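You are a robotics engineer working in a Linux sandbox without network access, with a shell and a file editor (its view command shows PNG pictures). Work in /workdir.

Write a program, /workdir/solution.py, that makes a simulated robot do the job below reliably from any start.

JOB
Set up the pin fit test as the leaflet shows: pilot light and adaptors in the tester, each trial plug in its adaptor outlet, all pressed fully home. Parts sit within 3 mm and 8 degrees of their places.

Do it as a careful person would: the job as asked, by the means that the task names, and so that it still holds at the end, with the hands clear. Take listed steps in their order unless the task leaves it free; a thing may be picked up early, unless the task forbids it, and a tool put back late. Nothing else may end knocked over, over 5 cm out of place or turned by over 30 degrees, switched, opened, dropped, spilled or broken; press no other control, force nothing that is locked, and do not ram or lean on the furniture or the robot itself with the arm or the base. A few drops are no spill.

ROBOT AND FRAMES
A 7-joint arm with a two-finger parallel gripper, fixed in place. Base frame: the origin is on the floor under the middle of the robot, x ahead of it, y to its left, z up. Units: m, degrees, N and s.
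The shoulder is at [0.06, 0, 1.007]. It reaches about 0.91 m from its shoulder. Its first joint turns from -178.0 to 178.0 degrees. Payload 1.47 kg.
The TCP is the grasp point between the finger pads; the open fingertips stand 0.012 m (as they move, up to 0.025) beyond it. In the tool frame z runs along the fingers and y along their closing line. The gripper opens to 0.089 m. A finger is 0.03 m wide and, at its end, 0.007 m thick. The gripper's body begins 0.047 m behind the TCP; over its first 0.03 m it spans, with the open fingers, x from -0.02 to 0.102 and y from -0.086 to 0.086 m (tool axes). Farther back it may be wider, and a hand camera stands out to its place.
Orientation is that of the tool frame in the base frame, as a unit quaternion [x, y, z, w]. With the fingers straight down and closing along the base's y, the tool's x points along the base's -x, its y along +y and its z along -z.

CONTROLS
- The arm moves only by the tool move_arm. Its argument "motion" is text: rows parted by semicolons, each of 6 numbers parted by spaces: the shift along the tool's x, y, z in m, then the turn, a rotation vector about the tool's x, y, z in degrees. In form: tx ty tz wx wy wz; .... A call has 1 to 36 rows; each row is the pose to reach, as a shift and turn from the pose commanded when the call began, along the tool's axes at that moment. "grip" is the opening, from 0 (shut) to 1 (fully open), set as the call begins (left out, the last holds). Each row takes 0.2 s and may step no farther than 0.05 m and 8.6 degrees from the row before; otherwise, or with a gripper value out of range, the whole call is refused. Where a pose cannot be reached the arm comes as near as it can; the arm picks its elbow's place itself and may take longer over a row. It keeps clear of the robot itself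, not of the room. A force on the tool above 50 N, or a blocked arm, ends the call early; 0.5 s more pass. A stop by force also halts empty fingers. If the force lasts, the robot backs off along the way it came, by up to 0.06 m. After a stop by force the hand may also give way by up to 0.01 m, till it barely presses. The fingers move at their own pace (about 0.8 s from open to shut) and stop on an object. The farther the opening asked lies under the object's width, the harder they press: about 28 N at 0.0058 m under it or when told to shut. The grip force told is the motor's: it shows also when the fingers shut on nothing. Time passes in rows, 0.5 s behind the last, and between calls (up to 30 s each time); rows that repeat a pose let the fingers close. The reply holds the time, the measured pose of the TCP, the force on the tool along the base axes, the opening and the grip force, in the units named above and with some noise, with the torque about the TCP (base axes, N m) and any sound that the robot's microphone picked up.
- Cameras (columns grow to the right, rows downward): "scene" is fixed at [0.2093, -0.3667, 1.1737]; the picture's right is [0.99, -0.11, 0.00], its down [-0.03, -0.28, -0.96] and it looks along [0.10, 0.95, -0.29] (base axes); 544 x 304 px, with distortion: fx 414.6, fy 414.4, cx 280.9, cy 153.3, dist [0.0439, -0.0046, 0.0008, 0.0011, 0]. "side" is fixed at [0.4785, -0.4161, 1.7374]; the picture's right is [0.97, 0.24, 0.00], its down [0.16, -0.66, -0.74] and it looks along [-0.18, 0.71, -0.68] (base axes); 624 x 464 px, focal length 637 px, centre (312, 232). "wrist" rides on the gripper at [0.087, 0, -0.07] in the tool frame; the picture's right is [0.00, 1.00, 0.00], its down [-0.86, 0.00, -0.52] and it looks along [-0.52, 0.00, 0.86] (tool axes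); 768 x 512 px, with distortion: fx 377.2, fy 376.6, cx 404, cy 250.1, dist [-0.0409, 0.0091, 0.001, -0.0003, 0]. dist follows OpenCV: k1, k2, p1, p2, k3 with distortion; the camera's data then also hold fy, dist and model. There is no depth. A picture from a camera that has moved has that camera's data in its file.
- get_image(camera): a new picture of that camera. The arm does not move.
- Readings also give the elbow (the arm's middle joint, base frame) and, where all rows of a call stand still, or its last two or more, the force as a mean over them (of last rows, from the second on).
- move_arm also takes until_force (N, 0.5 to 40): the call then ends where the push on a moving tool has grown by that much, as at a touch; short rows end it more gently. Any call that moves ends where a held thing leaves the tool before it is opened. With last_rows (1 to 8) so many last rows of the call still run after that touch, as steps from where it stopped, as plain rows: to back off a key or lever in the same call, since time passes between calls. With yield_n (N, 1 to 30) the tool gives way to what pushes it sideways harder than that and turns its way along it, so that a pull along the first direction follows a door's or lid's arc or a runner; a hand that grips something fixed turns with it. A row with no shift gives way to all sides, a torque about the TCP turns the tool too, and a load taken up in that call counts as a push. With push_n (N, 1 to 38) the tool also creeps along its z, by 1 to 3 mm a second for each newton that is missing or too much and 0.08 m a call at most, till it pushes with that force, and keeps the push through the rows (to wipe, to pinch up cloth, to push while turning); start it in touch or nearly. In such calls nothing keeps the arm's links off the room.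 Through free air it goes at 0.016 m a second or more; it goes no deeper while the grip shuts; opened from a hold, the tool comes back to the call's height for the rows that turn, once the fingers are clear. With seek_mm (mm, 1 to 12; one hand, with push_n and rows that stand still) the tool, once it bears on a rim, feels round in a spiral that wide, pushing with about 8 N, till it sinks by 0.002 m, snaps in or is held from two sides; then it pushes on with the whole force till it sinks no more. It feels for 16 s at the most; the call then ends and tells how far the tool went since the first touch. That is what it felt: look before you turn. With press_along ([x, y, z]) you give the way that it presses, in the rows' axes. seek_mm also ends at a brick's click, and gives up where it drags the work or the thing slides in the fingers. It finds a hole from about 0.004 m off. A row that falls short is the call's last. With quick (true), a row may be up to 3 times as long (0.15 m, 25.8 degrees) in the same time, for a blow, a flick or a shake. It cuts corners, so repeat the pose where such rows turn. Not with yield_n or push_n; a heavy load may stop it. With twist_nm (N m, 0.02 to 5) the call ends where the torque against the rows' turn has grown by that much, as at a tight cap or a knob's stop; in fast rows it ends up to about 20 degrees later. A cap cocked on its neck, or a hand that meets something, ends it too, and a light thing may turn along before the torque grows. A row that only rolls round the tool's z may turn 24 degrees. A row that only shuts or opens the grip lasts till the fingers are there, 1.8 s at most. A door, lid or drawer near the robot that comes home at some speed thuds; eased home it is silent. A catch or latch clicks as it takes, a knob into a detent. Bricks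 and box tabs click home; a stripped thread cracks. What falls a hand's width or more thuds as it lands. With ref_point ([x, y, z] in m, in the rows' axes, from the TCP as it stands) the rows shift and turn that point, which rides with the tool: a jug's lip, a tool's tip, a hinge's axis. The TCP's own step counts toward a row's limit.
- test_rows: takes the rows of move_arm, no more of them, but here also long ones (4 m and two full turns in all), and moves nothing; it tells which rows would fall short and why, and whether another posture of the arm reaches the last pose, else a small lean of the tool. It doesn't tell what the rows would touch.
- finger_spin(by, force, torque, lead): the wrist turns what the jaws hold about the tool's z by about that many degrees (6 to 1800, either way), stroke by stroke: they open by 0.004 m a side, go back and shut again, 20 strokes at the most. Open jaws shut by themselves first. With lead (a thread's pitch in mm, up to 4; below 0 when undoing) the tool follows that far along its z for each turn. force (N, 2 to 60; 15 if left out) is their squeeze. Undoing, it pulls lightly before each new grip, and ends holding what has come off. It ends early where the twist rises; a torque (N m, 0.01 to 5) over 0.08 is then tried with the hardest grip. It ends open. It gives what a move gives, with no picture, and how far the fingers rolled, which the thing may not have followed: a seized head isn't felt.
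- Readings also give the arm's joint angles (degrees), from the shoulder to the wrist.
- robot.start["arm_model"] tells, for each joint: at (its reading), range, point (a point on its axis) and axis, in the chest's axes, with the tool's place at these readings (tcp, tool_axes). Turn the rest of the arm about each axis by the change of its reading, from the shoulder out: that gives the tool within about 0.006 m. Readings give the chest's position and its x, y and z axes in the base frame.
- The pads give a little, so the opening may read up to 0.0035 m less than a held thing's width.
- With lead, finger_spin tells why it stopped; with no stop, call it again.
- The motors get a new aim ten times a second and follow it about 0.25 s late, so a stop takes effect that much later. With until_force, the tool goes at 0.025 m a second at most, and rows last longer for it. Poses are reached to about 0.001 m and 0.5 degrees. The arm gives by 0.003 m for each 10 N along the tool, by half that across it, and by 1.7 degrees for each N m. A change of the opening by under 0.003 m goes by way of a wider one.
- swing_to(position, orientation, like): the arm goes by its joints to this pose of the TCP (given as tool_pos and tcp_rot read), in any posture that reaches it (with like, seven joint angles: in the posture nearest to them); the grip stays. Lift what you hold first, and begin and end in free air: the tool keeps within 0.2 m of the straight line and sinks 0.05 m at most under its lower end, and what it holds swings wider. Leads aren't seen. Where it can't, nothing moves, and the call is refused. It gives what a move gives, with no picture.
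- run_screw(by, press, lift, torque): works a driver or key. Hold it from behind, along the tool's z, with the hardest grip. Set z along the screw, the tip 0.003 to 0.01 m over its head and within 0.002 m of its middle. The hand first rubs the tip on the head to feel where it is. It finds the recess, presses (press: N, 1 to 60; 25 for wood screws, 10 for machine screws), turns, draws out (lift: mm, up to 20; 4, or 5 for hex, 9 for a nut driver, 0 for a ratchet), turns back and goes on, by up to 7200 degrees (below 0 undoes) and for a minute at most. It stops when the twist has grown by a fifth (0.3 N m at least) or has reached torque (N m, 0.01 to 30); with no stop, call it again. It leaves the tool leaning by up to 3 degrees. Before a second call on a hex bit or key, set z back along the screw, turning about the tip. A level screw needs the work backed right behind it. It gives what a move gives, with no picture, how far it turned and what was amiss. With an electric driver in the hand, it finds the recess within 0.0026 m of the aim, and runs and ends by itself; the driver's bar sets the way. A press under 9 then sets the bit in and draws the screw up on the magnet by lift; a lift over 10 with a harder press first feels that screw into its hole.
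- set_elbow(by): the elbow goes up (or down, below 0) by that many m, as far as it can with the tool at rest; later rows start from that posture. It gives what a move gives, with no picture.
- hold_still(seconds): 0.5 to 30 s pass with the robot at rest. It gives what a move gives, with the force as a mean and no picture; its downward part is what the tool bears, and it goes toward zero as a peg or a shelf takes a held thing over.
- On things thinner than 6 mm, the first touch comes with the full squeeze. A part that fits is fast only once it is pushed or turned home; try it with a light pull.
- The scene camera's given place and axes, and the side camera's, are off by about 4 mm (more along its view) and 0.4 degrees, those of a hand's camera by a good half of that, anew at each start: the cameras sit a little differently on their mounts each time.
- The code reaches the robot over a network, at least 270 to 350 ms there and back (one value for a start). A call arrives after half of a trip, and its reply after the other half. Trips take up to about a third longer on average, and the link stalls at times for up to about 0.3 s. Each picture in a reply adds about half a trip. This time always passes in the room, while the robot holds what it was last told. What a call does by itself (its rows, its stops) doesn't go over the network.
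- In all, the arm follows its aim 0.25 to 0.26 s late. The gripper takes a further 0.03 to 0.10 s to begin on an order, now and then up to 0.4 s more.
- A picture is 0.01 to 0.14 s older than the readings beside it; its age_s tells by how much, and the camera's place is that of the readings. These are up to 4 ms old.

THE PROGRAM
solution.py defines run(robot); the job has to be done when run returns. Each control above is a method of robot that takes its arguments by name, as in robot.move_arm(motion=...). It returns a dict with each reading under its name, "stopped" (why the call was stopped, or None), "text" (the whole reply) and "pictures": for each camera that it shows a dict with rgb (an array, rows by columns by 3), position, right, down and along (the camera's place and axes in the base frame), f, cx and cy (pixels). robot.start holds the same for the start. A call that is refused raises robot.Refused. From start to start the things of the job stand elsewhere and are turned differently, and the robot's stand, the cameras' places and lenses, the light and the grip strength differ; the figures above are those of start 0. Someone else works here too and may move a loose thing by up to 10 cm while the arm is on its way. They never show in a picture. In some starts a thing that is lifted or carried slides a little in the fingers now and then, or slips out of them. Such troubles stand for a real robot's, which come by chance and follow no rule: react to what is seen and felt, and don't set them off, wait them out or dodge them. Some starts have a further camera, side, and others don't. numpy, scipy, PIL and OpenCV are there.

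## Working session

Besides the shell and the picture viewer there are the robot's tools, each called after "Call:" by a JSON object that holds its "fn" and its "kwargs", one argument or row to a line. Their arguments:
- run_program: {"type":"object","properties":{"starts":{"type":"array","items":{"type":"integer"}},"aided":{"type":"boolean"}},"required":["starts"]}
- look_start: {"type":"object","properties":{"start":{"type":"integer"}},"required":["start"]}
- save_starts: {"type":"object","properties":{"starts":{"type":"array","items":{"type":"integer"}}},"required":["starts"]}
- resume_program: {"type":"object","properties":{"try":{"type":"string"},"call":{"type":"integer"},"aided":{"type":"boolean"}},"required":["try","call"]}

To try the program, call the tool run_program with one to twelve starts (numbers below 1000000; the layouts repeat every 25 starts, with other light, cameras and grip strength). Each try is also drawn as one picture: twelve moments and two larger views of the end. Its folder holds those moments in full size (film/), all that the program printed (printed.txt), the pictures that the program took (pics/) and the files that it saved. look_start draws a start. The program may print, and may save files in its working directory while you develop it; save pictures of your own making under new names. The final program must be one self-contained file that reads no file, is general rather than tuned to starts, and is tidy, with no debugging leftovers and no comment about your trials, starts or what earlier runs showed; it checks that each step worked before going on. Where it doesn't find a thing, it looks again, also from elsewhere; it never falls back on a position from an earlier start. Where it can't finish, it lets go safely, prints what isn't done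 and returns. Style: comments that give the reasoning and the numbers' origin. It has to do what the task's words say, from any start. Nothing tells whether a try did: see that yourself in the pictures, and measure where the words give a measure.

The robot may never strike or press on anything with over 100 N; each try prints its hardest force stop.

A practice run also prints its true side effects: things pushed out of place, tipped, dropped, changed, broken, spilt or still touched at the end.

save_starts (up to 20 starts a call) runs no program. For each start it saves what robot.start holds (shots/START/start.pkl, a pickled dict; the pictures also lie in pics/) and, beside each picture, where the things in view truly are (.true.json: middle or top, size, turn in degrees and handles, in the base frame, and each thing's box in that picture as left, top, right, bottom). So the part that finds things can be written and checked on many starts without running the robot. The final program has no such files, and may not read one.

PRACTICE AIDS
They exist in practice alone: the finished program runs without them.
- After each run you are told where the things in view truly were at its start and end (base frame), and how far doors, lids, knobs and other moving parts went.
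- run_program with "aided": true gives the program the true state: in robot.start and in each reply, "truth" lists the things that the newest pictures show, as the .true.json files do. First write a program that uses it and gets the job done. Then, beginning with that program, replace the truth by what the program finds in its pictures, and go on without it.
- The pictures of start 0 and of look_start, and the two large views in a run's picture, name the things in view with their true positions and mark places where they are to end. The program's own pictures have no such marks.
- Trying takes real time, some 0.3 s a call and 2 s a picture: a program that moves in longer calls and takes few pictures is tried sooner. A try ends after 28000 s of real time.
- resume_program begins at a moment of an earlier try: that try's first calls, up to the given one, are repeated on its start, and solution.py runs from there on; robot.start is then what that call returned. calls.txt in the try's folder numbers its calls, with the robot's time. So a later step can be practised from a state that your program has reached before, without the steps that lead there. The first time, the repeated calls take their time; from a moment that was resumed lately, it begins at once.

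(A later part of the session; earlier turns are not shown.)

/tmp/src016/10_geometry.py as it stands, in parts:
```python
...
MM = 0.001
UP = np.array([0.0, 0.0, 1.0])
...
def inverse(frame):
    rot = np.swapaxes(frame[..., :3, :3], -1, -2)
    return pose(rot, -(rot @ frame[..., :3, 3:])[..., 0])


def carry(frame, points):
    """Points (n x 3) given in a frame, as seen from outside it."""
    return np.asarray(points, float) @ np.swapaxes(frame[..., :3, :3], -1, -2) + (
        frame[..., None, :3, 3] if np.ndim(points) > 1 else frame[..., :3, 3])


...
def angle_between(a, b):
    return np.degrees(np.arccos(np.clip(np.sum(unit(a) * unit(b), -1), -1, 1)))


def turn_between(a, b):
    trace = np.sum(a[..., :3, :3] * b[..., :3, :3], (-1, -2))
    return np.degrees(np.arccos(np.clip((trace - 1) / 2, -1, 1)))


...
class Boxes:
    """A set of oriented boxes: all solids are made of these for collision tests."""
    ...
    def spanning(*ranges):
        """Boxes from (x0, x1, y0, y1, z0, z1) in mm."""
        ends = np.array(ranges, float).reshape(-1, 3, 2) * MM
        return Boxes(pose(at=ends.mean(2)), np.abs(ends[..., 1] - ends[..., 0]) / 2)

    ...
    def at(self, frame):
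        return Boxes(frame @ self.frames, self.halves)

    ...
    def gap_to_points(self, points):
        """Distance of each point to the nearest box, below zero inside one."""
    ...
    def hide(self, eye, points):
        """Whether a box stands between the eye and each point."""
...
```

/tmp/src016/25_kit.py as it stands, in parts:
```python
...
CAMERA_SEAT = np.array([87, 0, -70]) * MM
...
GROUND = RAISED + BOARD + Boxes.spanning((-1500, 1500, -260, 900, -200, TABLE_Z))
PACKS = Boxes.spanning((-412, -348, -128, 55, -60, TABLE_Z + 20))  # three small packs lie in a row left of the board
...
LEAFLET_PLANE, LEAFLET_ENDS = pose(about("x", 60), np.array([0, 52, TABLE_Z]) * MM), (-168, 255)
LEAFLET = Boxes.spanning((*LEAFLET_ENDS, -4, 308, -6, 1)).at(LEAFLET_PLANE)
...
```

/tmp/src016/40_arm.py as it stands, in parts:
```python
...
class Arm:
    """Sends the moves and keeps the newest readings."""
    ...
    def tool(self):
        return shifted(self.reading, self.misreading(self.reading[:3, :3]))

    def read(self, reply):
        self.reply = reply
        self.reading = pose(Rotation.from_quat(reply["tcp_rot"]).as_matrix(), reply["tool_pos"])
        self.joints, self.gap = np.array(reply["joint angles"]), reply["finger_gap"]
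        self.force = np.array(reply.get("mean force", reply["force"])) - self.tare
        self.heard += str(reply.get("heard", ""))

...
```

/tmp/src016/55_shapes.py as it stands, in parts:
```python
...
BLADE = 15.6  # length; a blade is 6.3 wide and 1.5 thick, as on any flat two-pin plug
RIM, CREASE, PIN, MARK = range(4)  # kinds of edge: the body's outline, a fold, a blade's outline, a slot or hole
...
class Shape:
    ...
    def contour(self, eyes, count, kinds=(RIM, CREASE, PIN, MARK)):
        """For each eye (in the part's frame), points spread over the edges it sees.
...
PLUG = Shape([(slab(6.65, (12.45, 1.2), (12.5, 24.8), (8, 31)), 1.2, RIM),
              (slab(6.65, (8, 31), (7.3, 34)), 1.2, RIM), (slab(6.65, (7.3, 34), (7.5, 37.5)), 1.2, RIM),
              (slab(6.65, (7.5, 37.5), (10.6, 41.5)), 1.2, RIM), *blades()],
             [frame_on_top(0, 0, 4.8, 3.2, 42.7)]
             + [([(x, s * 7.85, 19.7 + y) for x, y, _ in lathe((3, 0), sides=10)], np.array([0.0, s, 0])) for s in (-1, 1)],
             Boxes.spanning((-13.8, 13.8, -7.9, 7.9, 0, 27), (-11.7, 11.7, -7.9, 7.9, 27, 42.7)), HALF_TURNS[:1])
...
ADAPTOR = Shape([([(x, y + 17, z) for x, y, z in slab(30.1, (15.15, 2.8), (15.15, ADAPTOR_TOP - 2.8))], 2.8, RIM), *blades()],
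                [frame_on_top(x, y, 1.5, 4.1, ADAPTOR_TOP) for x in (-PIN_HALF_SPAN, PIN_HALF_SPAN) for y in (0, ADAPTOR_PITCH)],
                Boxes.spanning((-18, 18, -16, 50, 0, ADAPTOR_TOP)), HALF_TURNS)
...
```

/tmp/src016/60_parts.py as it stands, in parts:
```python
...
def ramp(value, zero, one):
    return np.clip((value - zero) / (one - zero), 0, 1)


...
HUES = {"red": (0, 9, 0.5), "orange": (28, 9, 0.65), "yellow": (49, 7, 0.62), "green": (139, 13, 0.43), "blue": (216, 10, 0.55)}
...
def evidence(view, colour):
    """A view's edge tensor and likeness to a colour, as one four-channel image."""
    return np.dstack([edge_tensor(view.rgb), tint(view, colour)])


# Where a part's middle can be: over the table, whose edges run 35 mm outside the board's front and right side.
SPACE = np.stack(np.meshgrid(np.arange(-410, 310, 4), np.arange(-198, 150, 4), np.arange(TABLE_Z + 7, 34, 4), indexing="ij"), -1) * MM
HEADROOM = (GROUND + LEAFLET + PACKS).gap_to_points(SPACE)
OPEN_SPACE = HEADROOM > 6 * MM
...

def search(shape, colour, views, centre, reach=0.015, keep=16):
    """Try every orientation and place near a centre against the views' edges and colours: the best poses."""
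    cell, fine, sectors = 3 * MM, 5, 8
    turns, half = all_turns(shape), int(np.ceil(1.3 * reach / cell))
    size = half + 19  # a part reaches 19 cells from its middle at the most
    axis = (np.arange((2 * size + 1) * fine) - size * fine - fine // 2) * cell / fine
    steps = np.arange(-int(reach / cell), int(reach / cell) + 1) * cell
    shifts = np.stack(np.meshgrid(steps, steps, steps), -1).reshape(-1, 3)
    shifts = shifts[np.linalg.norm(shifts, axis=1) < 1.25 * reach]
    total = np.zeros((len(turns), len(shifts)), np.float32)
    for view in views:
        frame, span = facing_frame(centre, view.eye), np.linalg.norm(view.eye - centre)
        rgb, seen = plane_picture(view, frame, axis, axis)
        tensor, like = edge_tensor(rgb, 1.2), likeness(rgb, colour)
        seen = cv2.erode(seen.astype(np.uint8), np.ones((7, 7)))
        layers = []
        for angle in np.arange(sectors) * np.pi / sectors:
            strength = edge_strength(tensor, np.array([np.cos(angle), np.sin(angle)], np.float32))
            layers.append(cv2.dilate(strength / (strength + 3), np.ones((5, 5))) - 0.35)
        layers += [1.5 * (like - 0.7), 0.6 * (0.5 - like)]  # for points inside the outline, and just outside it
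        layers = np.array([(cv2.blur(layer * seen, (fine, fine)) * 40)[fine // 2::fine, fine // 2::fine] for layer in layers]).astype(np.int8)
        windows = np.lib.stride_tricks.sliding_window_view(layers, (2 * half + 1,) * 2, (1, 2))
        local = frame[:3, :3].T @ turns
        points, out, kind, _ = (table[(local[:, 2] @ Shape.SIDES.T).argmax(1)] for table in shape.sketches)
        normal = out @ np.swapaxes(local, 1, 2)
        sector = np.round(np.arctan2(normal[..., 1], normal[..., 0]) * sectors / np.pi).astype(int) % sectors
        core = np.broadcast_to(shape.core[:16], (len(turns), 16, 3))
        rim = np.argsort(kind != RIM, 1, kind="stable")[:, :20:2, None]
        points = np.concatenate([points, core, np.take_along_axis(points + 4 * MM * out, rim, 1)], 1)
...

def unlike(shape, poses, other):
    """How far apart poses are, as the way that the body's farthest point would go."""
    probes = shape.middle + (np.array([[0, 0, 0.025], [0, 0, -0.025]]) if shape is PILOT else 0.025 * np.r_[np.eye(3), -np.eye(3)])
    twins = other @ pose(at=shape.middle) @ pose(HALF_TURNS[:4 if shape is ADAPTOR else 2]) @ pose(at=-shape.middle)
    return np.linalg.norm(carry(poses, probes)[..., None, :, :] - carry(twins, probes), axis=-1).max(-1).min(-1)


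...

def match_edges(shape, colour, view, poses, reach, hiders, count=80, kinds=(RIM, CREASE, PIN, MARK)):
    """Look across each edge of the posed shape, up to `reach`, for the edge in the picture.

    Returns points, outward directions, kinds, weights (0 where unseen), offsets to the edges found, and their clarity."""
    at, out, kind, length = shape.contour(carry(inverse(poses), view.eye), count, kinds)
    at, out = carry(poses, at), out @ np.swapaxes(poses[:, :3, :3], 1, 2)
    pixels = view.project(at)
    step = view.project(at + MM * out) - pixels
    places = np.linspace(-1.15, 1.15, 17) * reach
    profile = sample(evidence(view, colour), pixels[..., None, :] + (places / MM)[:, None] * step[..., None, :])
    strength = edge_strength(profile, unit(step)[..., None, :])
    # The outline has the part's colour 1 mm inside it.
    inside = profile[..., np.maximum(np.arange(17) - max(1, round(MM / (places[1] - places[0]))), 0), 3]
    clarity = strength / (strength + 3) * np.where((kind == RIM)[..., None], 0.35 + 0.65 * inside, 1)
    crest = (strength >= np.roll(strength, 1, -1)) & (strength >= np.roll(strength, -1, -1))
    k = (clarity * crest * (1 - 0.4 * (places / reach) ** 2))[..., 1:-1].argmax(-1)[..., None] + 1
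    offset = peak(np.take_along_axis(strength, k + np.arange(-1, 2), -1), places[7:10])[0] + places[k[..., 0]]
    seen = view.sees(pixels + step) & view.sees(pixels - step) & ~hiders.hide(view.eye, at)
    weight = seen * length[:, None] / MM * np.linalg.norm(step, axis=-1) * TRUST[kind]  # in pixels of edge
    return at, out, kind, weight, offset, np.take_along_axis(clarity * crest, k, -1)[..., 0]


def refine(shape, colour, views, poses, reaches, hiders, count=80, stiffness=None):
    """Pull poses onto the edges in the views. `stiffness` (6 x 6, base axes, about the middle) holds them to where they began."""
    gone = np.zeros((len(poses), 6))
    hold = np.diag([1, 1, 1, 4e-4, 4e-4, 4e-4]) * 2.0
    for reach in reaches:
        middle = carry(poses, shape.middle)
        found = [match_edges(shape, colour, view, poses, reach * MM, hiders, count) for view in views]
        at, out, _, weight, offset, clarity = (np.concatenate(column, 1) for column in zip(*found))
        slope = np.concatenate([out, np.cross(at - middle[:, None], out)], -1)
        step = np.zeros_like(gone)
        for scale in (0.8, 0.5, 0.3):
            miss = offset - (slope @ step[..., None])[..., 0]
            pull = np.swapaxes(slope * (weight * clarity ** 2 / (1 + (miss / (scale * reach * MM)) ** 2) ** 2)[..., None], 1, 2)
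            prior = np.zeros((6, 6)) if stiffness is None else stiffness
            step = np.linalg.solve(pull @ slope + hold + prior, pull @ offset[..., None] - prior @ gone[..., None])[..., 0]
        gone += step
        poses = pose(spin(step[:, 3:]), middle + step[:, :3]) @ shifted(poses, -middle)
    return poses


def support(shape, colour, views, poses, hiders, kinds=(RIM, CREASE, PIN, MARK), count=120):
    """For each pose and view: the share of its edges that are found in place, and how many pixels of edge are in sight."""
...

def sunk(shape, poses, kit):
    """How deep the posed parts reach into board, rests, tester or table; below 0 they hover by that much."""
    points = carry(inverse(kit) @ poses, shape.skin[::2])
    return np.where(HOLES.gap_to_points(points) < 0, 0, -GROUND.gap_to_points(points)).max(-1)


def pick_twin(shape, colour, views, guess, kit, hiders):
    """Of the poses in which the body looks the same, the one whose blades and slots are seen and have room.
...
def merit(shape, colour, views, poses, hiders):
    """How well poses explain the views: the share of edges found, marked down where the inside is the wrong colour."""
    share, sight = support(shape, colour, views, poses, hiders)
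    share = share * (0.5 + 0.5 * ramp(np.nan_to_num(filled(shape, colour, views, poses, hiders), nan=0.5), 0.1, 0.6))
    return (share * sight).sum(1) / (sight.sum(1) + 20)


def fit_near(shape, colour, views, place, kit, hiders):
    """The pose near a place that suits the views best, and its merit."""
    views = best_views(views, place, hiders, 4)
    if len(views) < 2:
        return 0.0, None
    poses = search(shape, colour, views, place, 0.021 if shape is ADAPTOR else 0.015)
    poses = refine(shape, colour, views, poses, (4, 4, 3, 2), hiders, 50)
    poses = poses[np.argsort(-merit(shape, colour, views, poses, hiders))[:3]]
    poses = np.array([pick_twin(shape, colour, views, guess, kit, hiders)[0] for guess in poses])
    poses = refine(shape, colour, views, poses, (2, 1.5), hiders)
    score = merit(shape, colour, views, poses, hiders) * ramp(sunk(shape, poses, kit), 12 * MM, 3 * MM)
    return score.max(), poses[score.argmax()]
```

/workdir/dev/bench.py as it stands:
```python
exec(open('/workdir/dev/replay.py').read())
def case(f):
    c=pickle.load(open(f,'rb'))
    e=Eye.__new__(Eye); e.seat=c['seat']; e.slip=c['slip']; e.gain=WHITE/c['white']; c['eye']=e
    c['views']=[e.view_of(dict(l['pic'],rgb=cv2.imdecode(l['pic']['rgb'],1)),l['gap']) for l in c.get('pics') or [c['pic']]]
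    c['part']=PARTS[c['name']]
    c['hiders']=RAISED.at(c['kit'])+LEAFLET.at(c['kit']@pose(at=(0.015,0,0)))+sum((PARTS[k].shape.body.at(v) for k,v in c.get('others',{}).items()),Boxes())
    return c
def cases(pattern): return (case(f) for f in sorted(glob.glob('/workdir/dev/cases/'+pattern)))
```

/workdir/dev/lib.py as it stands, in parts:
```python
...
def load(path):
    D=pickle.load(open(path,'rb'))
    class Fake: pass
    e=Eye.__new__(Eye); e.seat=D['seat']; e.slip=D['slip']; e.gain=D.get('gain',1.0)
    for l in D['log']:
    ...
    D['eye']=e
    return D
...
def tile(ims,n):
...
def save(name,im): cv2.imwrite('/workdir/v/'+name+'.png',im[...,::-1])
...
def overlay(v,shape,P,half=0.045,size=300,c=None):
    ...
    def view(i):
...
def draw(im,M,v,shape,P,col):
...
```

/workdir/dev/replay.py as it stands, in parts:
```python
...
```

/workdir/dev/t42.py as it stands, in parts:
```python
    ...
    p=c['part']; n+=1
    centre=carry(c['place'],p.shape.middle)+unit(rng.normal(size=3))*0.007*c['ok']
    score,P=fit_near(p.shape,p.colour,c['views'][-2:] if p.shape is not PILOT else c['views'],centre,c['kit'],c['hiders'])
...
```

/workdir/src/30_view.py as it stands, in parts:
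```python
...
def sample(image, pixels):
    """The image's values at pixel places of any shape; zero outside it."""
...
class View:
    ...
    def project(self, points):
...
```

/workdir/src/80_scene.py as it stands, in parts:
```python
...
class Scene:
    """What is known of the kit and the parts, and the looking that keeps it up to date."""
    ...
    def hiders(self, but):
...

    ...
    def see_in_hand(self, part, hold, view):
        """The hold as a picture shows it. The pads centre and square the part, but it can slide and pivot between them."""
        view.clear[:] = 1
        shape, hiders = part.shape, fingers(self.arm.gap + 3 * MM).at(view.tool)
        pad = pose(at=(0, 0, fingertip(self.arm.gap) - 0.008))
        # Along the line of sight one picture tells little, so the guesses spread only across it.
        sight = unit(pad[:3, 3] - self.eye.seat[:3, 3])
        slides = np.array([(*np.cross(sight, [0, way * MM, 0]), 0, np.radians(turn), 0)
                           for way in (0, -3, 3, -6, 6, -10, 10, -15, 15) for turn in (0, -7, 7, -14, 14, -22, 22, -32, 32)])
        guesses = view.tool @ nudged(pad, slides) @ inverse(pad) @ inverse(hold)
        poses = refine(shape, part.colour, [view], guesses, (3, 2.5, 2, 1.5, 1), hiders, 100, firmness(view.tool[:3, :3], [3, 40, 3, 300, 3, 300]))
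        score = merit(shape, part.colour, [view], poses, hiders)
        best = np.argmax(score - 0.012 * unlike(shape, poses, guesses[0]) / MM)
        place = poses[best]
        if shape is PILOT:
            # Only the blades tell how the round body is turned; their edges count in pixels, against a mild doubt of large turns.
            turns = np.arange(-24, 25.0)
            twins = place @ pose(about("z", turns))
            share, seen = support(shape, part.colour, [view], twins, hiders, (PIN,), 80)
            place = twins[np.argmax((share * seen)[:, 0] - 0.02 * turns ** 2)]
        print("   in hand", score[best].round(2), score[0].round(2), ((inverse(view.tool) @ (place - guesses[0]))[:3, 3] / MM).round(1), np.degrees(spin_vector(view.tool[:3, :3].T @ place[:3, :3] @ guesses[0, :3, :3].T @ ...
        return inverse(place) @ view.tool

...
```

```bash
cd /workdir; export OMP_NUM_THREADS=1 OPENBLAS_NUM_THREADS=1; cat > dev/ed.py <<'E'
def sub(f,a,b):
    s=open('/workdir/src/'+f).read(); assert s.count(a)==1,(f,a,s.count(a)); open('/workdir/src/'+f,'w').write(s.replace(a,b))
E
python dev/t42.py 'fit_black*'; python dev/t42.py 'fit_pilot*';  python dev/t42.py 'fit_blue*'; python - <<'E'
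exec(open('/workdir/dev/ed.py').read())
sub('60_parts.py','def search(shape, colour, views, centre, reach=0.015, keep=16):','def search(shape, colour, views, centre, hiders, keep=40):')
sub('60_parts.py','''    cell, fine, sectors = 3 * MM, 5, 8
''','''    cell, fine, sectors, reach = 3 * MM, 5, 8, 0.021 if shape is ADAPTOR else 0.015
''')
sub('60_parts.py','''        seen = cv2.erode(seen.astype(np.uint8), np.ones((7, 7)))
''','''        # What is hidden even 15 mm nearer the eye than the centre counts neither way.
        coarse = axis[fine // 2::fine]
        hidden = hiders.hide(view.eye, carry(frame, np.stack(np.broadcast_arrays(coarse, coarse[:, None], 0.015), -1) * [
            1 - 0.015 / span, 1 - 0.015 / span, 1]))
        seen = cv2.erode((seen & ~hidden.repeat(fine, 0).repeat(fine, 1)).astype(np.uint8), np.ones((7, 7)))
''')
sub('60_parts.py','''    poses = search(shape, colour, views, place, 0.021 if shape is ADAPTOR else 0.015)
    poses = refine(shape, colour, views, poses, (4, 4, 3, 2), hiders, 50)
    poses = poses[np.argsort(-merit(shape, colour, views, poses, hiders))[:3]]
    poses = np.array([pick_twin(shape, colour, views, guess, kit, hiders)[0] for guess in poses])
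    poses = refine(shape, colour, views, poses, (2, 1.5), hiders)
    score = merit(shape, colour, views, poses, hiders) * ramp(sunk(shape, poses, kit), 12 * MM, 3 * MM)
    return score.max(), poses[score.argmax()]
''','''    poses = refine(shape, colour, views, search(shape, colour, views, place, hiders), (5, 4, 4, 3, 2), hiders, 50)
    poses = poses[np.argsort(-merit(shape, colour, views, poses, hiders))[:6]]
    poses = np.array([pick_twin(shape, colour, views, guess, kit, hiders)[0] for guess in poses])
    poses = refine(shape, colour, views, poses, (3, 3, 2, 2, 1.5), hiders)
    # A part can't be inside the ground, and only seldom lies on another part, clear of it.
    depth = sunk(shape, poses, kit)
    score = merit(shape, colour, views, poses, hiders) * ramp(depth, 12 * MM, 3 * MM) * (0.75 + 0.25 * ramp(depth, -10 * MM, -3 * MM))
    return score.max(), poses[score.argmax()]
''')
sub('60_parts.py','''# Where a part's middle can be: over the table, whose edges run 35 mm outside the board's front and right side.''','''# Where a part's middle can be: over the table, whose edges run 35 mm outside the board's front and right side,
# but not in the tent behind the leaflet.''')
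sub('60_parts.py','HEADROOM = (GROUND + LEAFLET + PACKS).gap_to_points(SPACE)','HEADROOM = (GROUND + PACKS + Boxes.spanning((LEAFLET_ENDS[0], 280, -4, 308, -120, 1)).at(LEAFLET_PLANE)).gap_to_points(SPACE)')
E
for c in white black pilot blue; do python dev/t42.py "fit_$c*"; done
```

```text
good 49 median 0.51 lowest ['015s14/409:0.39', '015s16/407:0.40', '016s23/1265:0.41', '016s23/1194:0.42', '016s23/558:0.42', '016s23/671:0.43', '016s23/831:0.43']
bad ['015s16/336:0.00(18)']
false ['015s14/323:0.49', '016s23/409:0.48', '016s23/1173:0.41', '016s23/1339:0.13']
0.8 s each
good 42 median 0.49 lowest ['016s19/271:0.42', '014s15/55:0.43', '016s19/679:0.44', '016s18/261:0.44', '016s21/57:0.44', '014s9/51:0.44', '016s19/541:0.45']
bad []
false ['013s7/1784:0.39', '013s7/1801:0.09', '013s7/1843:0.11', '013s7/1850:0.16', '013s7/1859:0.39', '013s7/1900:0.11', '013s7/1908:0.14', '013s7/1916:0.42', '016s18/92:0.15', '016s19/101:0.36']
1.1 s each
good 45 median 0.54 lowest ['015s11/510:0.39', '015s6/386:0.43', '014s9/513:0.43', '016s18/792:0.46', '014s5/411:0.46', '015s13/459:0.47', '016s27/525:0.47']
bad []
false ['013s4/556:0.18', '013s4/564:0.17', '013s4/1114:0.19', '013s4/1122:0.17', '013s7/566:0.63', '013s7/577:0.24', '013s7/2002:0.62', '013s7/2009:0.18']
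0.8 s each
good 40 median 0.65 lowest ['016s20/730:0.52', '014s9/268:0.53', '016s20/212:0.53', '015s10/223:0.54', '015s8/153:0.55', '016s21/216:0.56', '016s20/276:0.56']
bad []
false ['016s20/284:0.15', '016s20/292:0.16', '016s20/801:0.15', '016s20/809:0.17']
1.1 s each
good 50 median 0.51 lowest ['015s16/407:0.40', '016s23/1265:0.42', '016s23/558:0.42', '016s23/1194:0.42', '015s14/409:0.42', '016s23/671:0.42', '016s23/831:0.43']
bad []
false ['015s14/323:0.49', '016s23/409:0.48', '016s23/1173:0.43', '016s23/1339:0.23']
1.2 s each
good 42 median 0.50 lowest ['016s19/271:0.42', '014s15/55:0.43', '016s21/57:0.44', '016s19/679:0.44', '014s9/51:0.44', '016s18/261:0.45', '016s19/338:0.45']
bad []
false ['013s7/1784:0.39', '013s7/1801:0.07', '013s7/1843:0.09', '013s7/1850:0.13', '013s7/1859:0.40', '013s7/1900:0.08', '013s7/1908:0.12', '013s7/1916:0.42', '016s18/92:0.12', '016s19/101:0.36']
2.0 s each
good 45 median 0.54 lowest ['015s11/510:0.39', '015s6/386:0.43', '014s9/513:0.43', '016s18/792:0.46', '014s5/411:0.47', '016s27/525:0.47', '015s13/434:0.48']
bad []
false ['013s4/556:0.15', '013s4/564:0.13', '013s4/1114:0.15', '013s4/1122:0.14', '013s7/566:0.63', '013s7/577:0.30', '013s7/2002:0.62', '013s7/2009:0.16']
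1.2 s each
```

```bash
cd /workdir; export OMP_NUM_THREADS=1 OPENBLAS_NUM_THREADS=1; cat > dev/t43.py <<'E'
exec(open('/workdir/dev/bench.py').read())
ims=[]
for pat in sys.argv[1:]:
  for c in cases(pat):
    p=c['part']
    centre=carry(c['place'],p.shape.middle)
    score,P=fit_near(p.shape,p.colour,c['views'],centre,c['kit'],c['hiders'])
    k=inverse(c['kit'])@P
    print(c['run'],c['i'],len(c['views']),'%.2f -> %.2f'%(c['score'],score),'off %.1f'%(unlike(p.shape,P,c['place'])/MM),(carry(k,p.shape.middle)/MM).round(),k[:3,2].round(2),'sunk %.1f'%(sunk(p.shape,P[None],c['kit'])[0]/MM),flush=True)
    for v in c['views'][-2:]: ims.append(overlay(v,p.shape,P,0.06,300))
save('a',tile(ims,4))
E
python dev/t43.py 'fit_black_015_start14_0323*' 'fit_black_016_start23_0409*' 'fit_black_016_start23_1173*' 'fit_black_016_start23_1339*' 'fit_pilot_013_start7_1784*' 'fit_pilot_013_start7_1916*' 'fit_pilot_016_start19_0101*' 'fit_blue_013_start7_0577*'
```

```text
015_start14 323 2 0.06 -> 0.49 off 39.3 [274.   1. -22.] [ 0.72  0.66 -0.2 ] sunk -0.5
016_start23 409 3 0.19 -> 0.07 off 47.8 [ -98. -113.   -9.] [-0.01  0.91  0.42] sunk 8.7
016_start23 1173 2 0.00 -> 0.43 off 35.6 [ -76. -115.  -18.] [ 0.    1.   -0.01] sunk -0.4
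016_start23 1339 2 0.09 -> 0.23 off 16.3 [166.   0.  -7.] [0.89 0.01 0.45] sunk 5.3
013_start7 1784 3 0.00 -> 0.39 off 0.5 [  2. -14.  17.] [-0.04  0.03  1.  ] sunk 0.7
013_start7 1916 2 0.00 -> 0.42 off 1.1 [  2. -15.  17.] [-0.03  0.02  1.  ] sunk 0.0
016_start19 101 3 0.19 -> 0.36 off 15.3 [-123. -140.  -22.] [ 1.    0.08 -0.01] sunk -0.6
013_start7 577 3 0.12 -> 0.37 off 62.9 [ -78. -165.  -30.] [ 0.09 -0.94 -0.33] sunk -0.9
```

View /workdir/v/a.png

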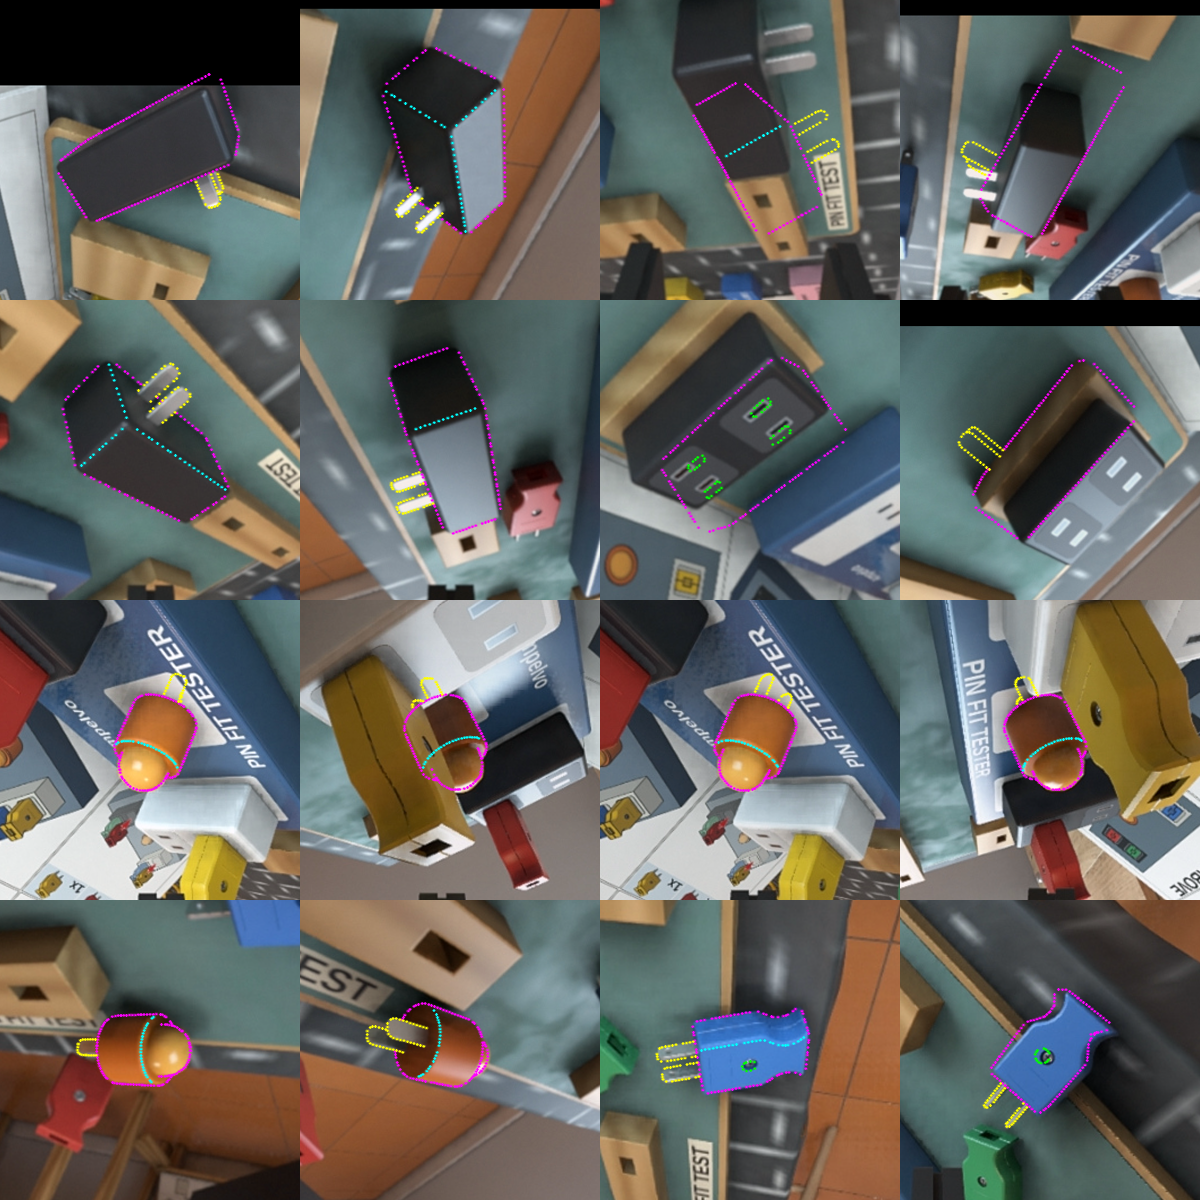

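```bash
cd /workdir; export OMP_NUM_THREADS=1 OPENBLAS_NUM_THREADS=1; cat > dev/t44.py <<'E'
exec(open('/workdir/dev/bench.py').read())
F=sorted(glob.glob('/workdir/dev/cases/fit_*'))
for f,g in zip(F,F[1:]):
    d=pickle.load(open(f,'rb'))
    if d['ok']: continue
    e=pickle.load(open(g,'rb'))
    if e['ok'] and e['run']==d['run'] and e['name']==d['name']:
        c=case(f); p=c['part']
        Q=refine(p.shape,p.colour,c['views'],e['place'][None],(2,1.5),c['hiders'])
        m=merit(p.shape,p.colour,c['views'],Q,c['hiders'])[0]; print(f[-34:],round(m,2))
        if m>0.3: d['ok']=True; d['place']=Q[0]; pickle.dump(d,open(f,'wb'))
E
python dev/t44.py; sed -i 's/\*0.007\*c/*float(os.environ.get("OFF",7))*MM*c/' dev/t42.py; OFF=12 python dev/t42.py 'fit_black*'; OFF=12 python dev/t42.py 'fit_white*'; cat > /tmp/v1.py <<'E'
import inspect as _i
_src=open('/workdir/src/60_parts.py').read()
_s=_src[_src.index('def search('):_src.index('def unlike(')]
exec(_s.replace('layers += [1.5 * (like - 0.7), 0.6 * (0.5 - like)]','layers += [0.6 * (like - 0.7), 0.3 * (0.5 - like)]'))
E
OFF=12 python dev/t42.py 'fit_black*' /tmp/v1.py;  OFF=12 python dev/t42.py 'fit_white*' /tmp/v1.py
```

```text
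ses/fit_black_015_start14_0323.pkl 0.49
ses/fit_black_016_start23_0409.pkl 0.34
ses/fit_black_016_start23_1173.pkl 0.43
ses/fit_black_016_start23_1339.pkl 0.47
ses/fit_green_015_start13_0585.pkl 0.34
ses/fit_pilot_016_start18_0092.pkl 0.31
ses/fit_pilot_016_start19_0101.pkl 0.36
ses/fit_white_016_start20_0292.pkl 0.48
ses/fit_white_016_start20_0743.pkl 0.3
good 52 median 0.50 lowest ['015s16/407:0.40', '016s23/1265:0.42', '015s14/409:0.42', '016s23/1194:0.42', '016s23/558:0.42', '016s23/671:0.42', '016s23/831:0.43']
bad ['015s16/336:0.02(28)', '016s23/1339:0.16(38)']
false []
1.1 s each
good 39 median 0.66 lowest ['016s20/730:0.52', '014s9/268:0.53', '016s20/212:0.53', '015s10/223:0.54', '015s8/153:0.55', '016s21/216:0.56', '016s20/276:0.56']
bad []
false ['016s20/284:0.15', '016s20/801:0.15', '016s20/809:0.17']
1.1 s each
good 54 median 0.50 lowest ['015s16/407:0.40', '016s23/1194:0.42', '016s23/1265:0.42', '016s23/558:0.42', '015s14/409:0.42', '016s23/671:0.42', '016s23/831:0.43']
bad []
false []
1.1 s each
good 39 median 0.66 lowest ['016s20/730:0.52', '014s9/268:0.53', '016s20/212:0.53', '015s10/223:0.54', '015s8/153:0.55', '016s21/216:0.56', '016s20/276:0.56']
bad []
false ['016s20/284:0.15', '016s20/801:0.15', '016s20/809:0.17']
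1.1 s each
```

```bash
cd /workdir; export OMP_NUM_THREADS=1 OPENBLAS_NUM_THREADS=1; python - <<'E'
exec(open('/workdir/dev/ed.py').read())
sub('60_parts.py','''        layers += [1.5 * (like - 0.7), 0.6 * (0.5 - like)]  # for points inside the outline, and just outside it
''','''        # For points inside the outline, and just outside it. Shade and glare change white and black the most.
        layers += [layer * (1 if colour in HUES else 0.45) for layer in (1.5 * (like - 0.7), 0.6 * (0.5 - like))]
''')
E
cat > dev/t45.py <<'E'
exec(open('/workdir/dev/bench.py').read())
import io,contextlib
if len(sys.argv)>2: exec(open(sys.argv[2]).read())
ims=[]; n=0; S=[]
for c in cases(sys.argv[1]):
    p=c['part']; v=c['views'][0]; n+=1
    sc=Scene.__new__(Scene); sc.eye=c['eye']; sc.arm=Arm.__new__(Arm); sc.arm.gap=c['pic']['gap']
    with contextlib.redirect_stdout(io.StringIO()) as o: h=sc.see_in_hand(p,c['before'],v)
    S.append(float(o.getvalue().split()[2]))
    tip=np.array([0,0,-BLADE*MM])
    d=np.linalg.norm(carry(inverse(h),tip)-carry(inverse(c['after']),tip))/MM
    sight=angle_between(carry(h,CAMERA_SEAT)-p.shape.middle,UP)
    if d>0.9:
        print(c['run'],c['name'],c['i'],'tip %.1f'%d,'turn %.1f'%turn_between(h,c['after']),'sight %.0f'%sight,o.getvalue().strip())
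        if len(ims)<20:
            P=v.tool@inverse(h); im,M=cut(v,carry(P,p.shape.middle),0.04,300); draw(im,M,v,p.shape,v.tool@inverse(c['after']),(0,255,255)); draw(im,M,v,p.shape,P,(255,0,255)); ims.append(im)
print(n,np.percentile(S,[0,5,50]))
if ims: save('a',tile(ims,5))
E
cat > /tmp/v2.py <<'E'
_src=open('/workdir/src/60_parts.py').read()
_s=_src[_src.index('def match_edges('):_src.index('def refine(')]
exec(_s.replace('''    clarity = strength / (strength + 3) * np.where((kind == RIM)[..., None], 0.35 + 0.65 * inside, 1)
''','''    outside = profile[..., np.minimum(np.arange(17) + max(1, round(MM / (places[1] - places[0]))), 16), 3] * (colour in HUES)
    clarity = strength / (strength + 3) * np.where((kind == RIM)[..., None], (0.35 + 0.65 * inside) * (1 - 0.8 * outside), 1)
'''))
E
python dev/t45.py 'hand_red*' /tmp/v2.py
```

```text
015_start13 red plug 961 tip 1.3 turn 1.6 sight 25 in hand 0.57 0.55 [ 1.2 -0.   0.2] [-0.   1.2 -0. ]
016_start18 red plug 1277 tip 7.9 turn 8.0 sight 11 in hand 0.61 0.61 [0.2 0.  0.1] [0.  0.4 0. ]
016_start18 red plug 1499 tip 10.7 turn 10.9 sight 13 in hand 0.62 0.48 [-6.  -0.  -1.8] [ 0.  -9.7 -0. ]
46 [0.51 0.52 0.59]
```

View /workdir/v/a.png

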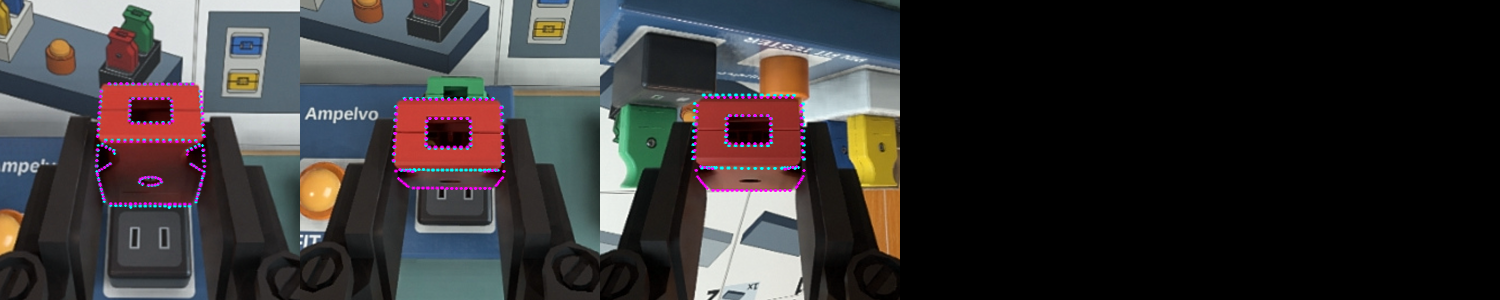

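```bash
cd /workdir; export OMP_NUM_THREADS=1 OPENBLAS_NUM_THREADS=1; python - <<'E'
exec(open('/workdir/dev/ed.py').read())
sub('60_parts.py','''    # The outline has the part's colour 1 mm inside it.
    inside = profile[..., np.maximum(np.arange(17) - max(1, round(MM / (places[1] - places[0]))), 0), 3]
    clarity = strength / (strength + 3) * np.where((kind == RIM)[..., None], 0.35 + 0.65 * inside, 1)
''','''    # The outline has the part's colour 1 mm inside it, and not 1 mm outside; white and black are too common for the latter.
    apart = max(1, round(MM / (places[1] - places[0])))
    inside, outside = (profile[..., np.clip(np.arange(17) + side * apart, 0, 16), 3] for side in (-1, 1))
    rim = (0.35 + 0.65 * inside) * (1 - 0.7 * outside * (colour in HUES))
    clarity = strength / (strength + 3) * np.where((kind == RIM)[..., None], rim, 1)
''')
sub('80_scene.py','''        score = merit(shape, part.colour, [view], poses, hiders)
        best = np.argmax(''','''        # Seen end on, a part shows few edges and fits easily; so a pose that explains more of them counts for more.
        edges = support(shape, part.colour, [view], poses, hiders)[1][:, 0] + 1
        score = merit(shape, part.colour, [view], poses, hiders) * np.sqrt(edges / edges[0])
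        best = np.argmax(''')
E
python dev/t45.py 'hand_*'; for c in pilot blue yellow green red; do OFF=9 python dev/t42.py "fit_$c*"; done
```

```text
015_start12 black adaptor 367 tip 1.8 turn 3.4 sight 71 in hand 0.57 0.56 [-0.5 -0.   0.6] [ 0.  -3.4 -0. ]
015_start13 black adaptor 302 tip 3.1 turn 5.1 sight 47 in hand 0.49 0.45 [ 1.6 -0.1  0.4] [ 0.2  4.3 -0.2]
015_start12 blue plug 535 tip 1.3 turn 2.4 sight 85 in hand 0.63 0.62 [ 1.3 -0.1  1.2] [ 0.   1.1 -0. ]
015_start1 green plug 598 tip 1.4 turn 4.1 sight 68 in hand 0.52 0.48 [ 0.3  0.  -0.1] [-0.  -3.5  0. ]
014_start5 pilot light 99 tip 1.4 turn 7.7 sight 60 in hand 0.44 0.42 [0.9 0.  0.2] [0.2 5.  1. ]
016_start18 pilot light 149 tip 1.1 turn 2.5 sight 42 in hand 0.38 0.34 [ 0.8  0.1 -0.3] [-1.  -3.1  0.1]
013_start4 red plug 936 tip 2.3 turn 3.0 sight 114 in hand 0.57 0.56 [ 0.7 -0.  -0.7] [ 0.  2. -0.]
015_start13 red plug 961 tip 1.3 turn 1.6 sight 25 in hand 0.57 0.55 [ 1.2 -0.   0.2] [-0.   1.2 -0. ]
016_start17 red plug 870 tip 1.0 turn 2.1 sight 48 in hand 0.58 0.58 [ 0.5 -0.  -0.2] [-0.  -0.3  0. ]
016_start18 red plug 1277 tip 7.9 turn 8.0 sight 11 in hand 0.62 0.62 [0.2 0.  0.1] [0.  0.4 0. ]
016_start18 red plug 1499 tip 10.7 turn 10.9 sight 13 in hand 0.63 0.48 [-6.  -0.  -1.8] [ 0.  -9.7 -0. ]
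014_start9 white adaptor 314 tip 0.9 turn 0.7 sight 71 in hand 0.47 0.46 [ 1.   0.  -0.7] [ 0.1  3.2 -0.1]
015_start3 white adaptor 196 tip 0.9 turn 0.8 sight 65 in hand 0.7 0.69 [ 1.  -0.  -0.5] [ 0.   0.9 -0. ]
015_start10 yellow plug 728 tip 3.1 turn 3.7 sight 49 in hand 0.5 0.16 [-16.5  -0.    6.2] [  0.  -29.1  -0. ]
015_start10 yellow plug 772 tip 1.5 turn 0.7 sight 44 in hand 0.54 0.54 [-1.2 -0.   0.5] [ 0.  -2.9 -0. ]
016_start24 yellow plug 749 tip 1.1 turn 1.8 sight 45 in hand 0.36 0.36 [0.1 0.1 1.4] [ 0. -2.  0.]
288 [0.25 0.4  0.56]
good 44 median 0.46 lowest ['016s18/92:0.31', '016s19/101:0.31', '014s9/51:0.37', '014s9/74:0.39', '016s19/271:0.40', '016s21/57:0.42', '014s15/55:0.42']
bad []
false ['013s7/1784:0.38', '013s7/1801:0.06', '013s7/1843:0.08', '013s7/1850:0.10', '013s7/1859:0.40', '013s7/1900:0.08', '013s7/1908:0.11', '013s7/1916:0.41']
2.0 s each
good 45 median 0.54 lowest ['015s11/510:0.39', '015s6/386:0.40', '014s9/513:0.41', '016s19/1001:0.45', '016s18/792:0.45', '015s3/375:0.45', '014s5/411:0.46']
bad []
false ['013s4/556:0.14', '013s4/564:0.13', '013s4/1114:0.14', '013s4/1122:0.13', '013s7/566:0.61', '013s7/577:0.23', '013s7/2002:0.61', '013s7/2009:0.15']
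1.5 s each
good 83 median 0.60 lowest ['016s32/752:0.37', '015s16/830:0.43', '013s7/2329:0.43', '015s12/702:0.46', '016s32/798:0.48', '015s13/766:0.49', '013s4/695:0.49']
bad []
false []
1.4 s each
good 60 median 0.48 lowest ['015s14/835:0.34', '013s7/2134:0.35', '013s7/2020:0.38', '013s7/964:0.39', '013s7/896:0.39', '016s24/612:0.40', '013s7/830:0.40']
bad []
false []
1.6 s each
Still running in the background as job /tmp/bash_jobs.1000/ea1d8a948a4e (pid 28746).
```

View /workdir/v/a.png

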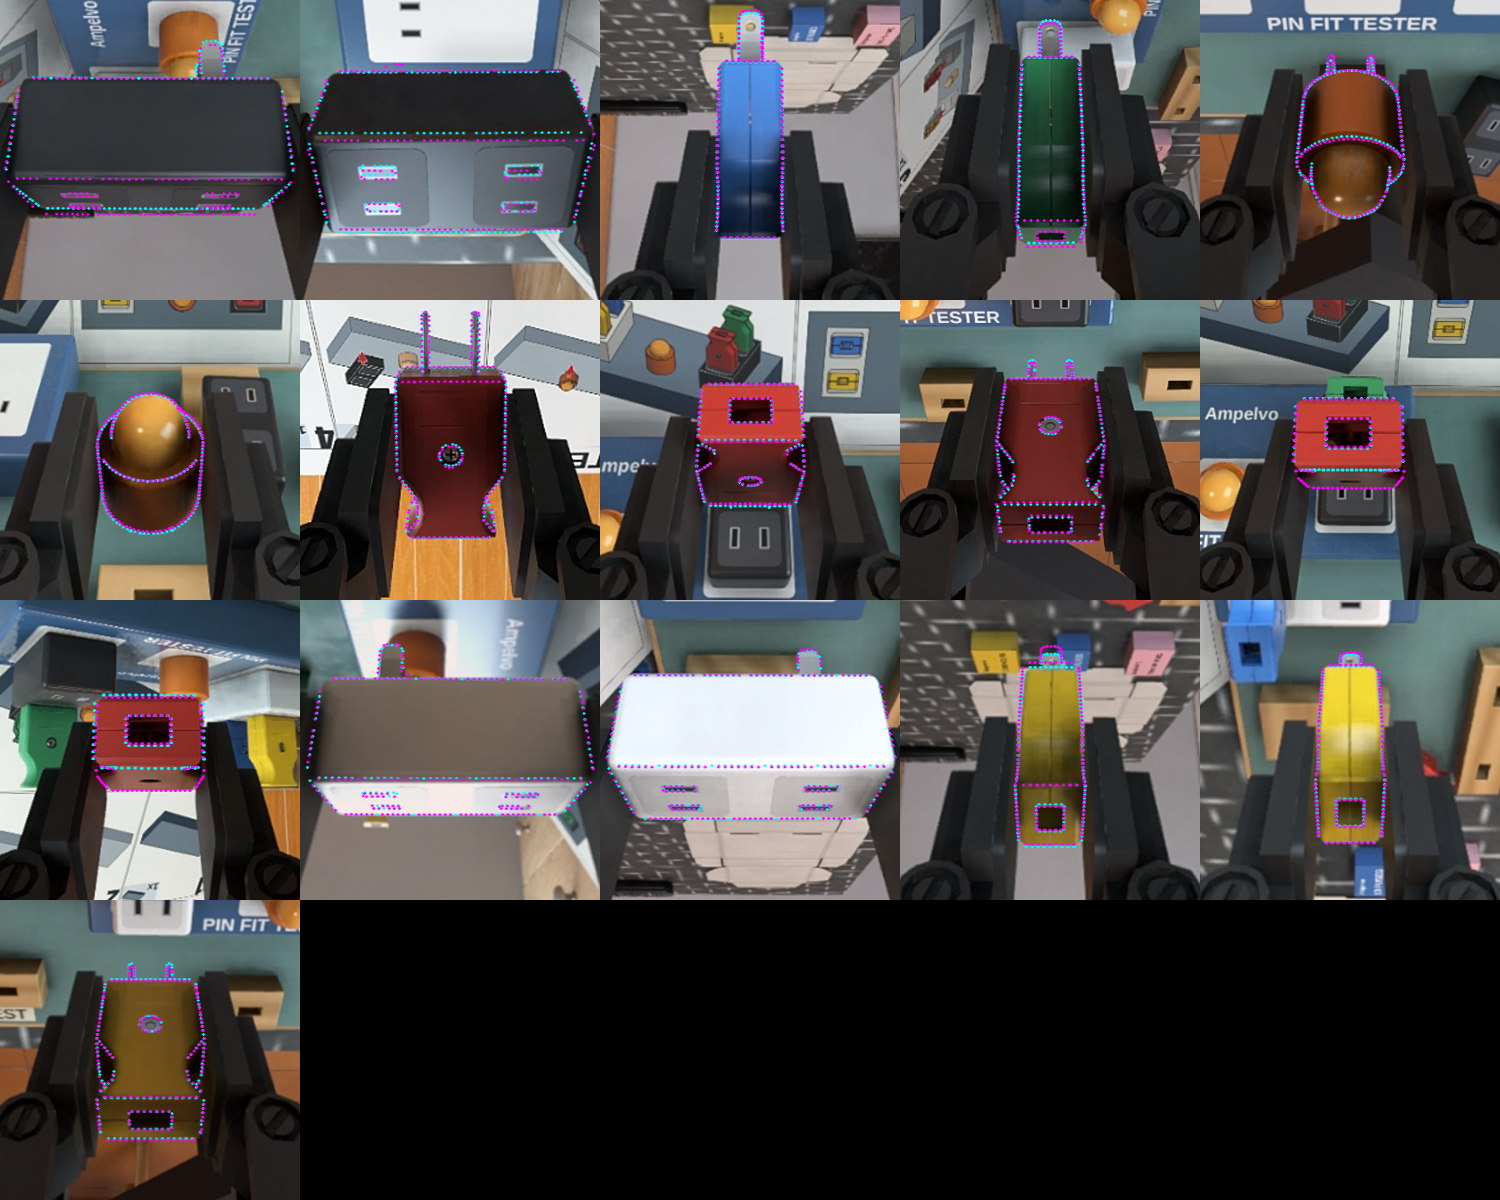

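```bash
cd /workdir; export OMP_NUM_THREADS=1 OPENBLAS_NUM_THREADS=1; kill -- -$(cat /tmp/bash_jobs.1000/ea1d8a948a4e/pid) 2>/dev/null; python - <<'E'
exec(open('/workdir/dev/ed.py').read())
sub('60_parts.py','''    # The outline has the part's colour 1 mm inside it, and not 1 mm outside; white and black are too common for the latter.
    apart = max(1, round(MM / (places[1] - places[0])))
    inside, outside = (profile[..., np.clip(np.arange(17) + side * apart, 0, 16), 3] for side in (-1, 1))
    rim = (0.35 + 0.65 * inside) * (1 - 0.7 * outside * (colour in HUES))
    clarity = strength / (strength + 3) * np.where((kind == RIM)[..., None], rim, 1)
''','''    # The outline has the part's colour 1 mm inside it.
    inside = profile[..., np.maximum(np.arange(17) - max(1, round(MM / (places[1] - places[0]))), 0), 3]
    clarity = strength / (strength + 3) * np.where((kind == RIM)[..., None], 0.35 + 0.65 * inside, 1)
''')
sub('80_scene.py','''        # Seen end on, a part shows few edges and fits easily; so a pose that explains more of them counts for more.
        edges = support(shape, part.colour, [view], poses, hiders)[1][:, 0] + 1
        score = merit(shape, part.colour, [view], poses, hiders) * np.sqrt(edges / edges[0])
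''','''        score = merit(shape, part.colour, [view], poses, hiders)
        if shape is PLUG:  # its top alone makes a good fit, even where a side shows beyond it
            score *= 1 - spill(shape, part.colour, view, poses, hiders)
''')
sub('60_parts.py','''def sunk(shape, poses, kit):''','''def spill(shape, colour, view, poses, hiders):
    """For each pose: along what share of its outline the part's colour goes on, 1.5 mm outside."""
    at, out, _, _ = shape.contour(carry(inverse(poses), view.eye), 80, (RIM,))
    points = carry(poses, at + 1.5 * MM * out)
    seen = ~hiders.hide(view.eye, points)
    return (sample(evidence(view, colour), view.project(points))[..., 3] * seen).sum(1) / (seen.sum(1) + 1)


def sunk(shape, poses, kit):''')
E
python dev/t45.py 'hand_*'
```

```text
015_start13 black adaptor 302 tip 3.1 turn 5.1 sight 47 in hand 0.49 0.45 [ 1.6 -0.1  0.4] [ 0.2  4.3 -0.2]
015_start14 black adaptor 377 tip 2.0 turn 12.0 sight 90 in hand 0.54 0.39 [2.8 0.  0.9] [  0.  -12.3  -0.1]
016_start20 green plug 436 tip 1.2 turn 1.1 sight 36 in hand 0.54 0.52 [-1.3  0.1  0.9] [ 0.  -0.7  0. ]
016_start18 pilot light 149 tip 1.0 turn 2.5 sight 42 in hand 0.4 0.36 [ 0.8  0.1 -0.3] [-1.  -3.2  0.1]
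013_start4 red plug 936 tip 2.0 turn 2.6 sight 113 in hand 0.55 0.55 [ 0.6  0.  -0.6] [ 0.   1.7 -0. ]
015_start13 red plug 961 tip 1.2 turn 1.5 sight 25 in hand 0.54 0.52 [ 1.2 -0.   0.2] [-0.   1.1 -0. ]
016_start17 red plug 870 tip 1.0 turn 2.1 sight 48 in hand 0.53 0.53 [ 0.5 -0.  -0.2] [-0.  -0.2  0. ]
016_start18 red plug 1277 tip 7.8 turn 8.0 sight 11 in hand 0.62 0.62 [0.2 0.  0.2] [0.  0.4 0. ]
016_start18 red plug 1282 tip 6.1 turn 6.3 sight 10 in hand 0.55 0.49 [-3.6  0.  -2.4] [-0.  -6.3  0. ]
016_start18 red plug 1312 tip 5.7 turn 5.7 sight 1 in hand 0.68 0.58 [3.6 0.  2.3] [0.  5.8 0. ]
016_start18 red plug 1349 tip 6.0 turn 6.2 sight 10 in hand 0.56 0.43 [-3.7  0.  -2.5] [ 0.  -6.5  0. ]
016_start18 red plug 1385 tip 5.9 turn 6.1 sight 10 in hand 0.56 0.45 [-3.5 -0.  -2.4] [-0.  -6.2  0. ]
016_start18 red plug 1428 tip 6.1 turn 6.3 sight 10 in hand 0.58 0.48 [-3.6 -0.  -2.4] [-0.  -6.2 -0. ]
016_start18 red plug 1462 tip 8.7 turn 9.1 sight 12 in hand 0.67 0.45 [-4.9  0.  -3.2] [ 0.  -8.6  0. ]
016_start18 red plug 1499 tip 10.7 turn 10.9 sight 13 in hand 0.6 0.48 [-6.  -0.  -1.8] [-0.  -9.7 -0. ]
014_start9 white adaptor 314 tip 0.9 turn 0.7 sight 71 in hand 0.47 0.46 [ 1.   0.  -0.7] [ 0.1  3.2 -0.1]
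016_start24 yellow plug 749 tip 1.1 turn 1.8 sight 45 in hand 0.35 0.35 [0.1 0.1 1.4] [ 0. -2.  0.]
288 [0.25 0.41 0.54]
```

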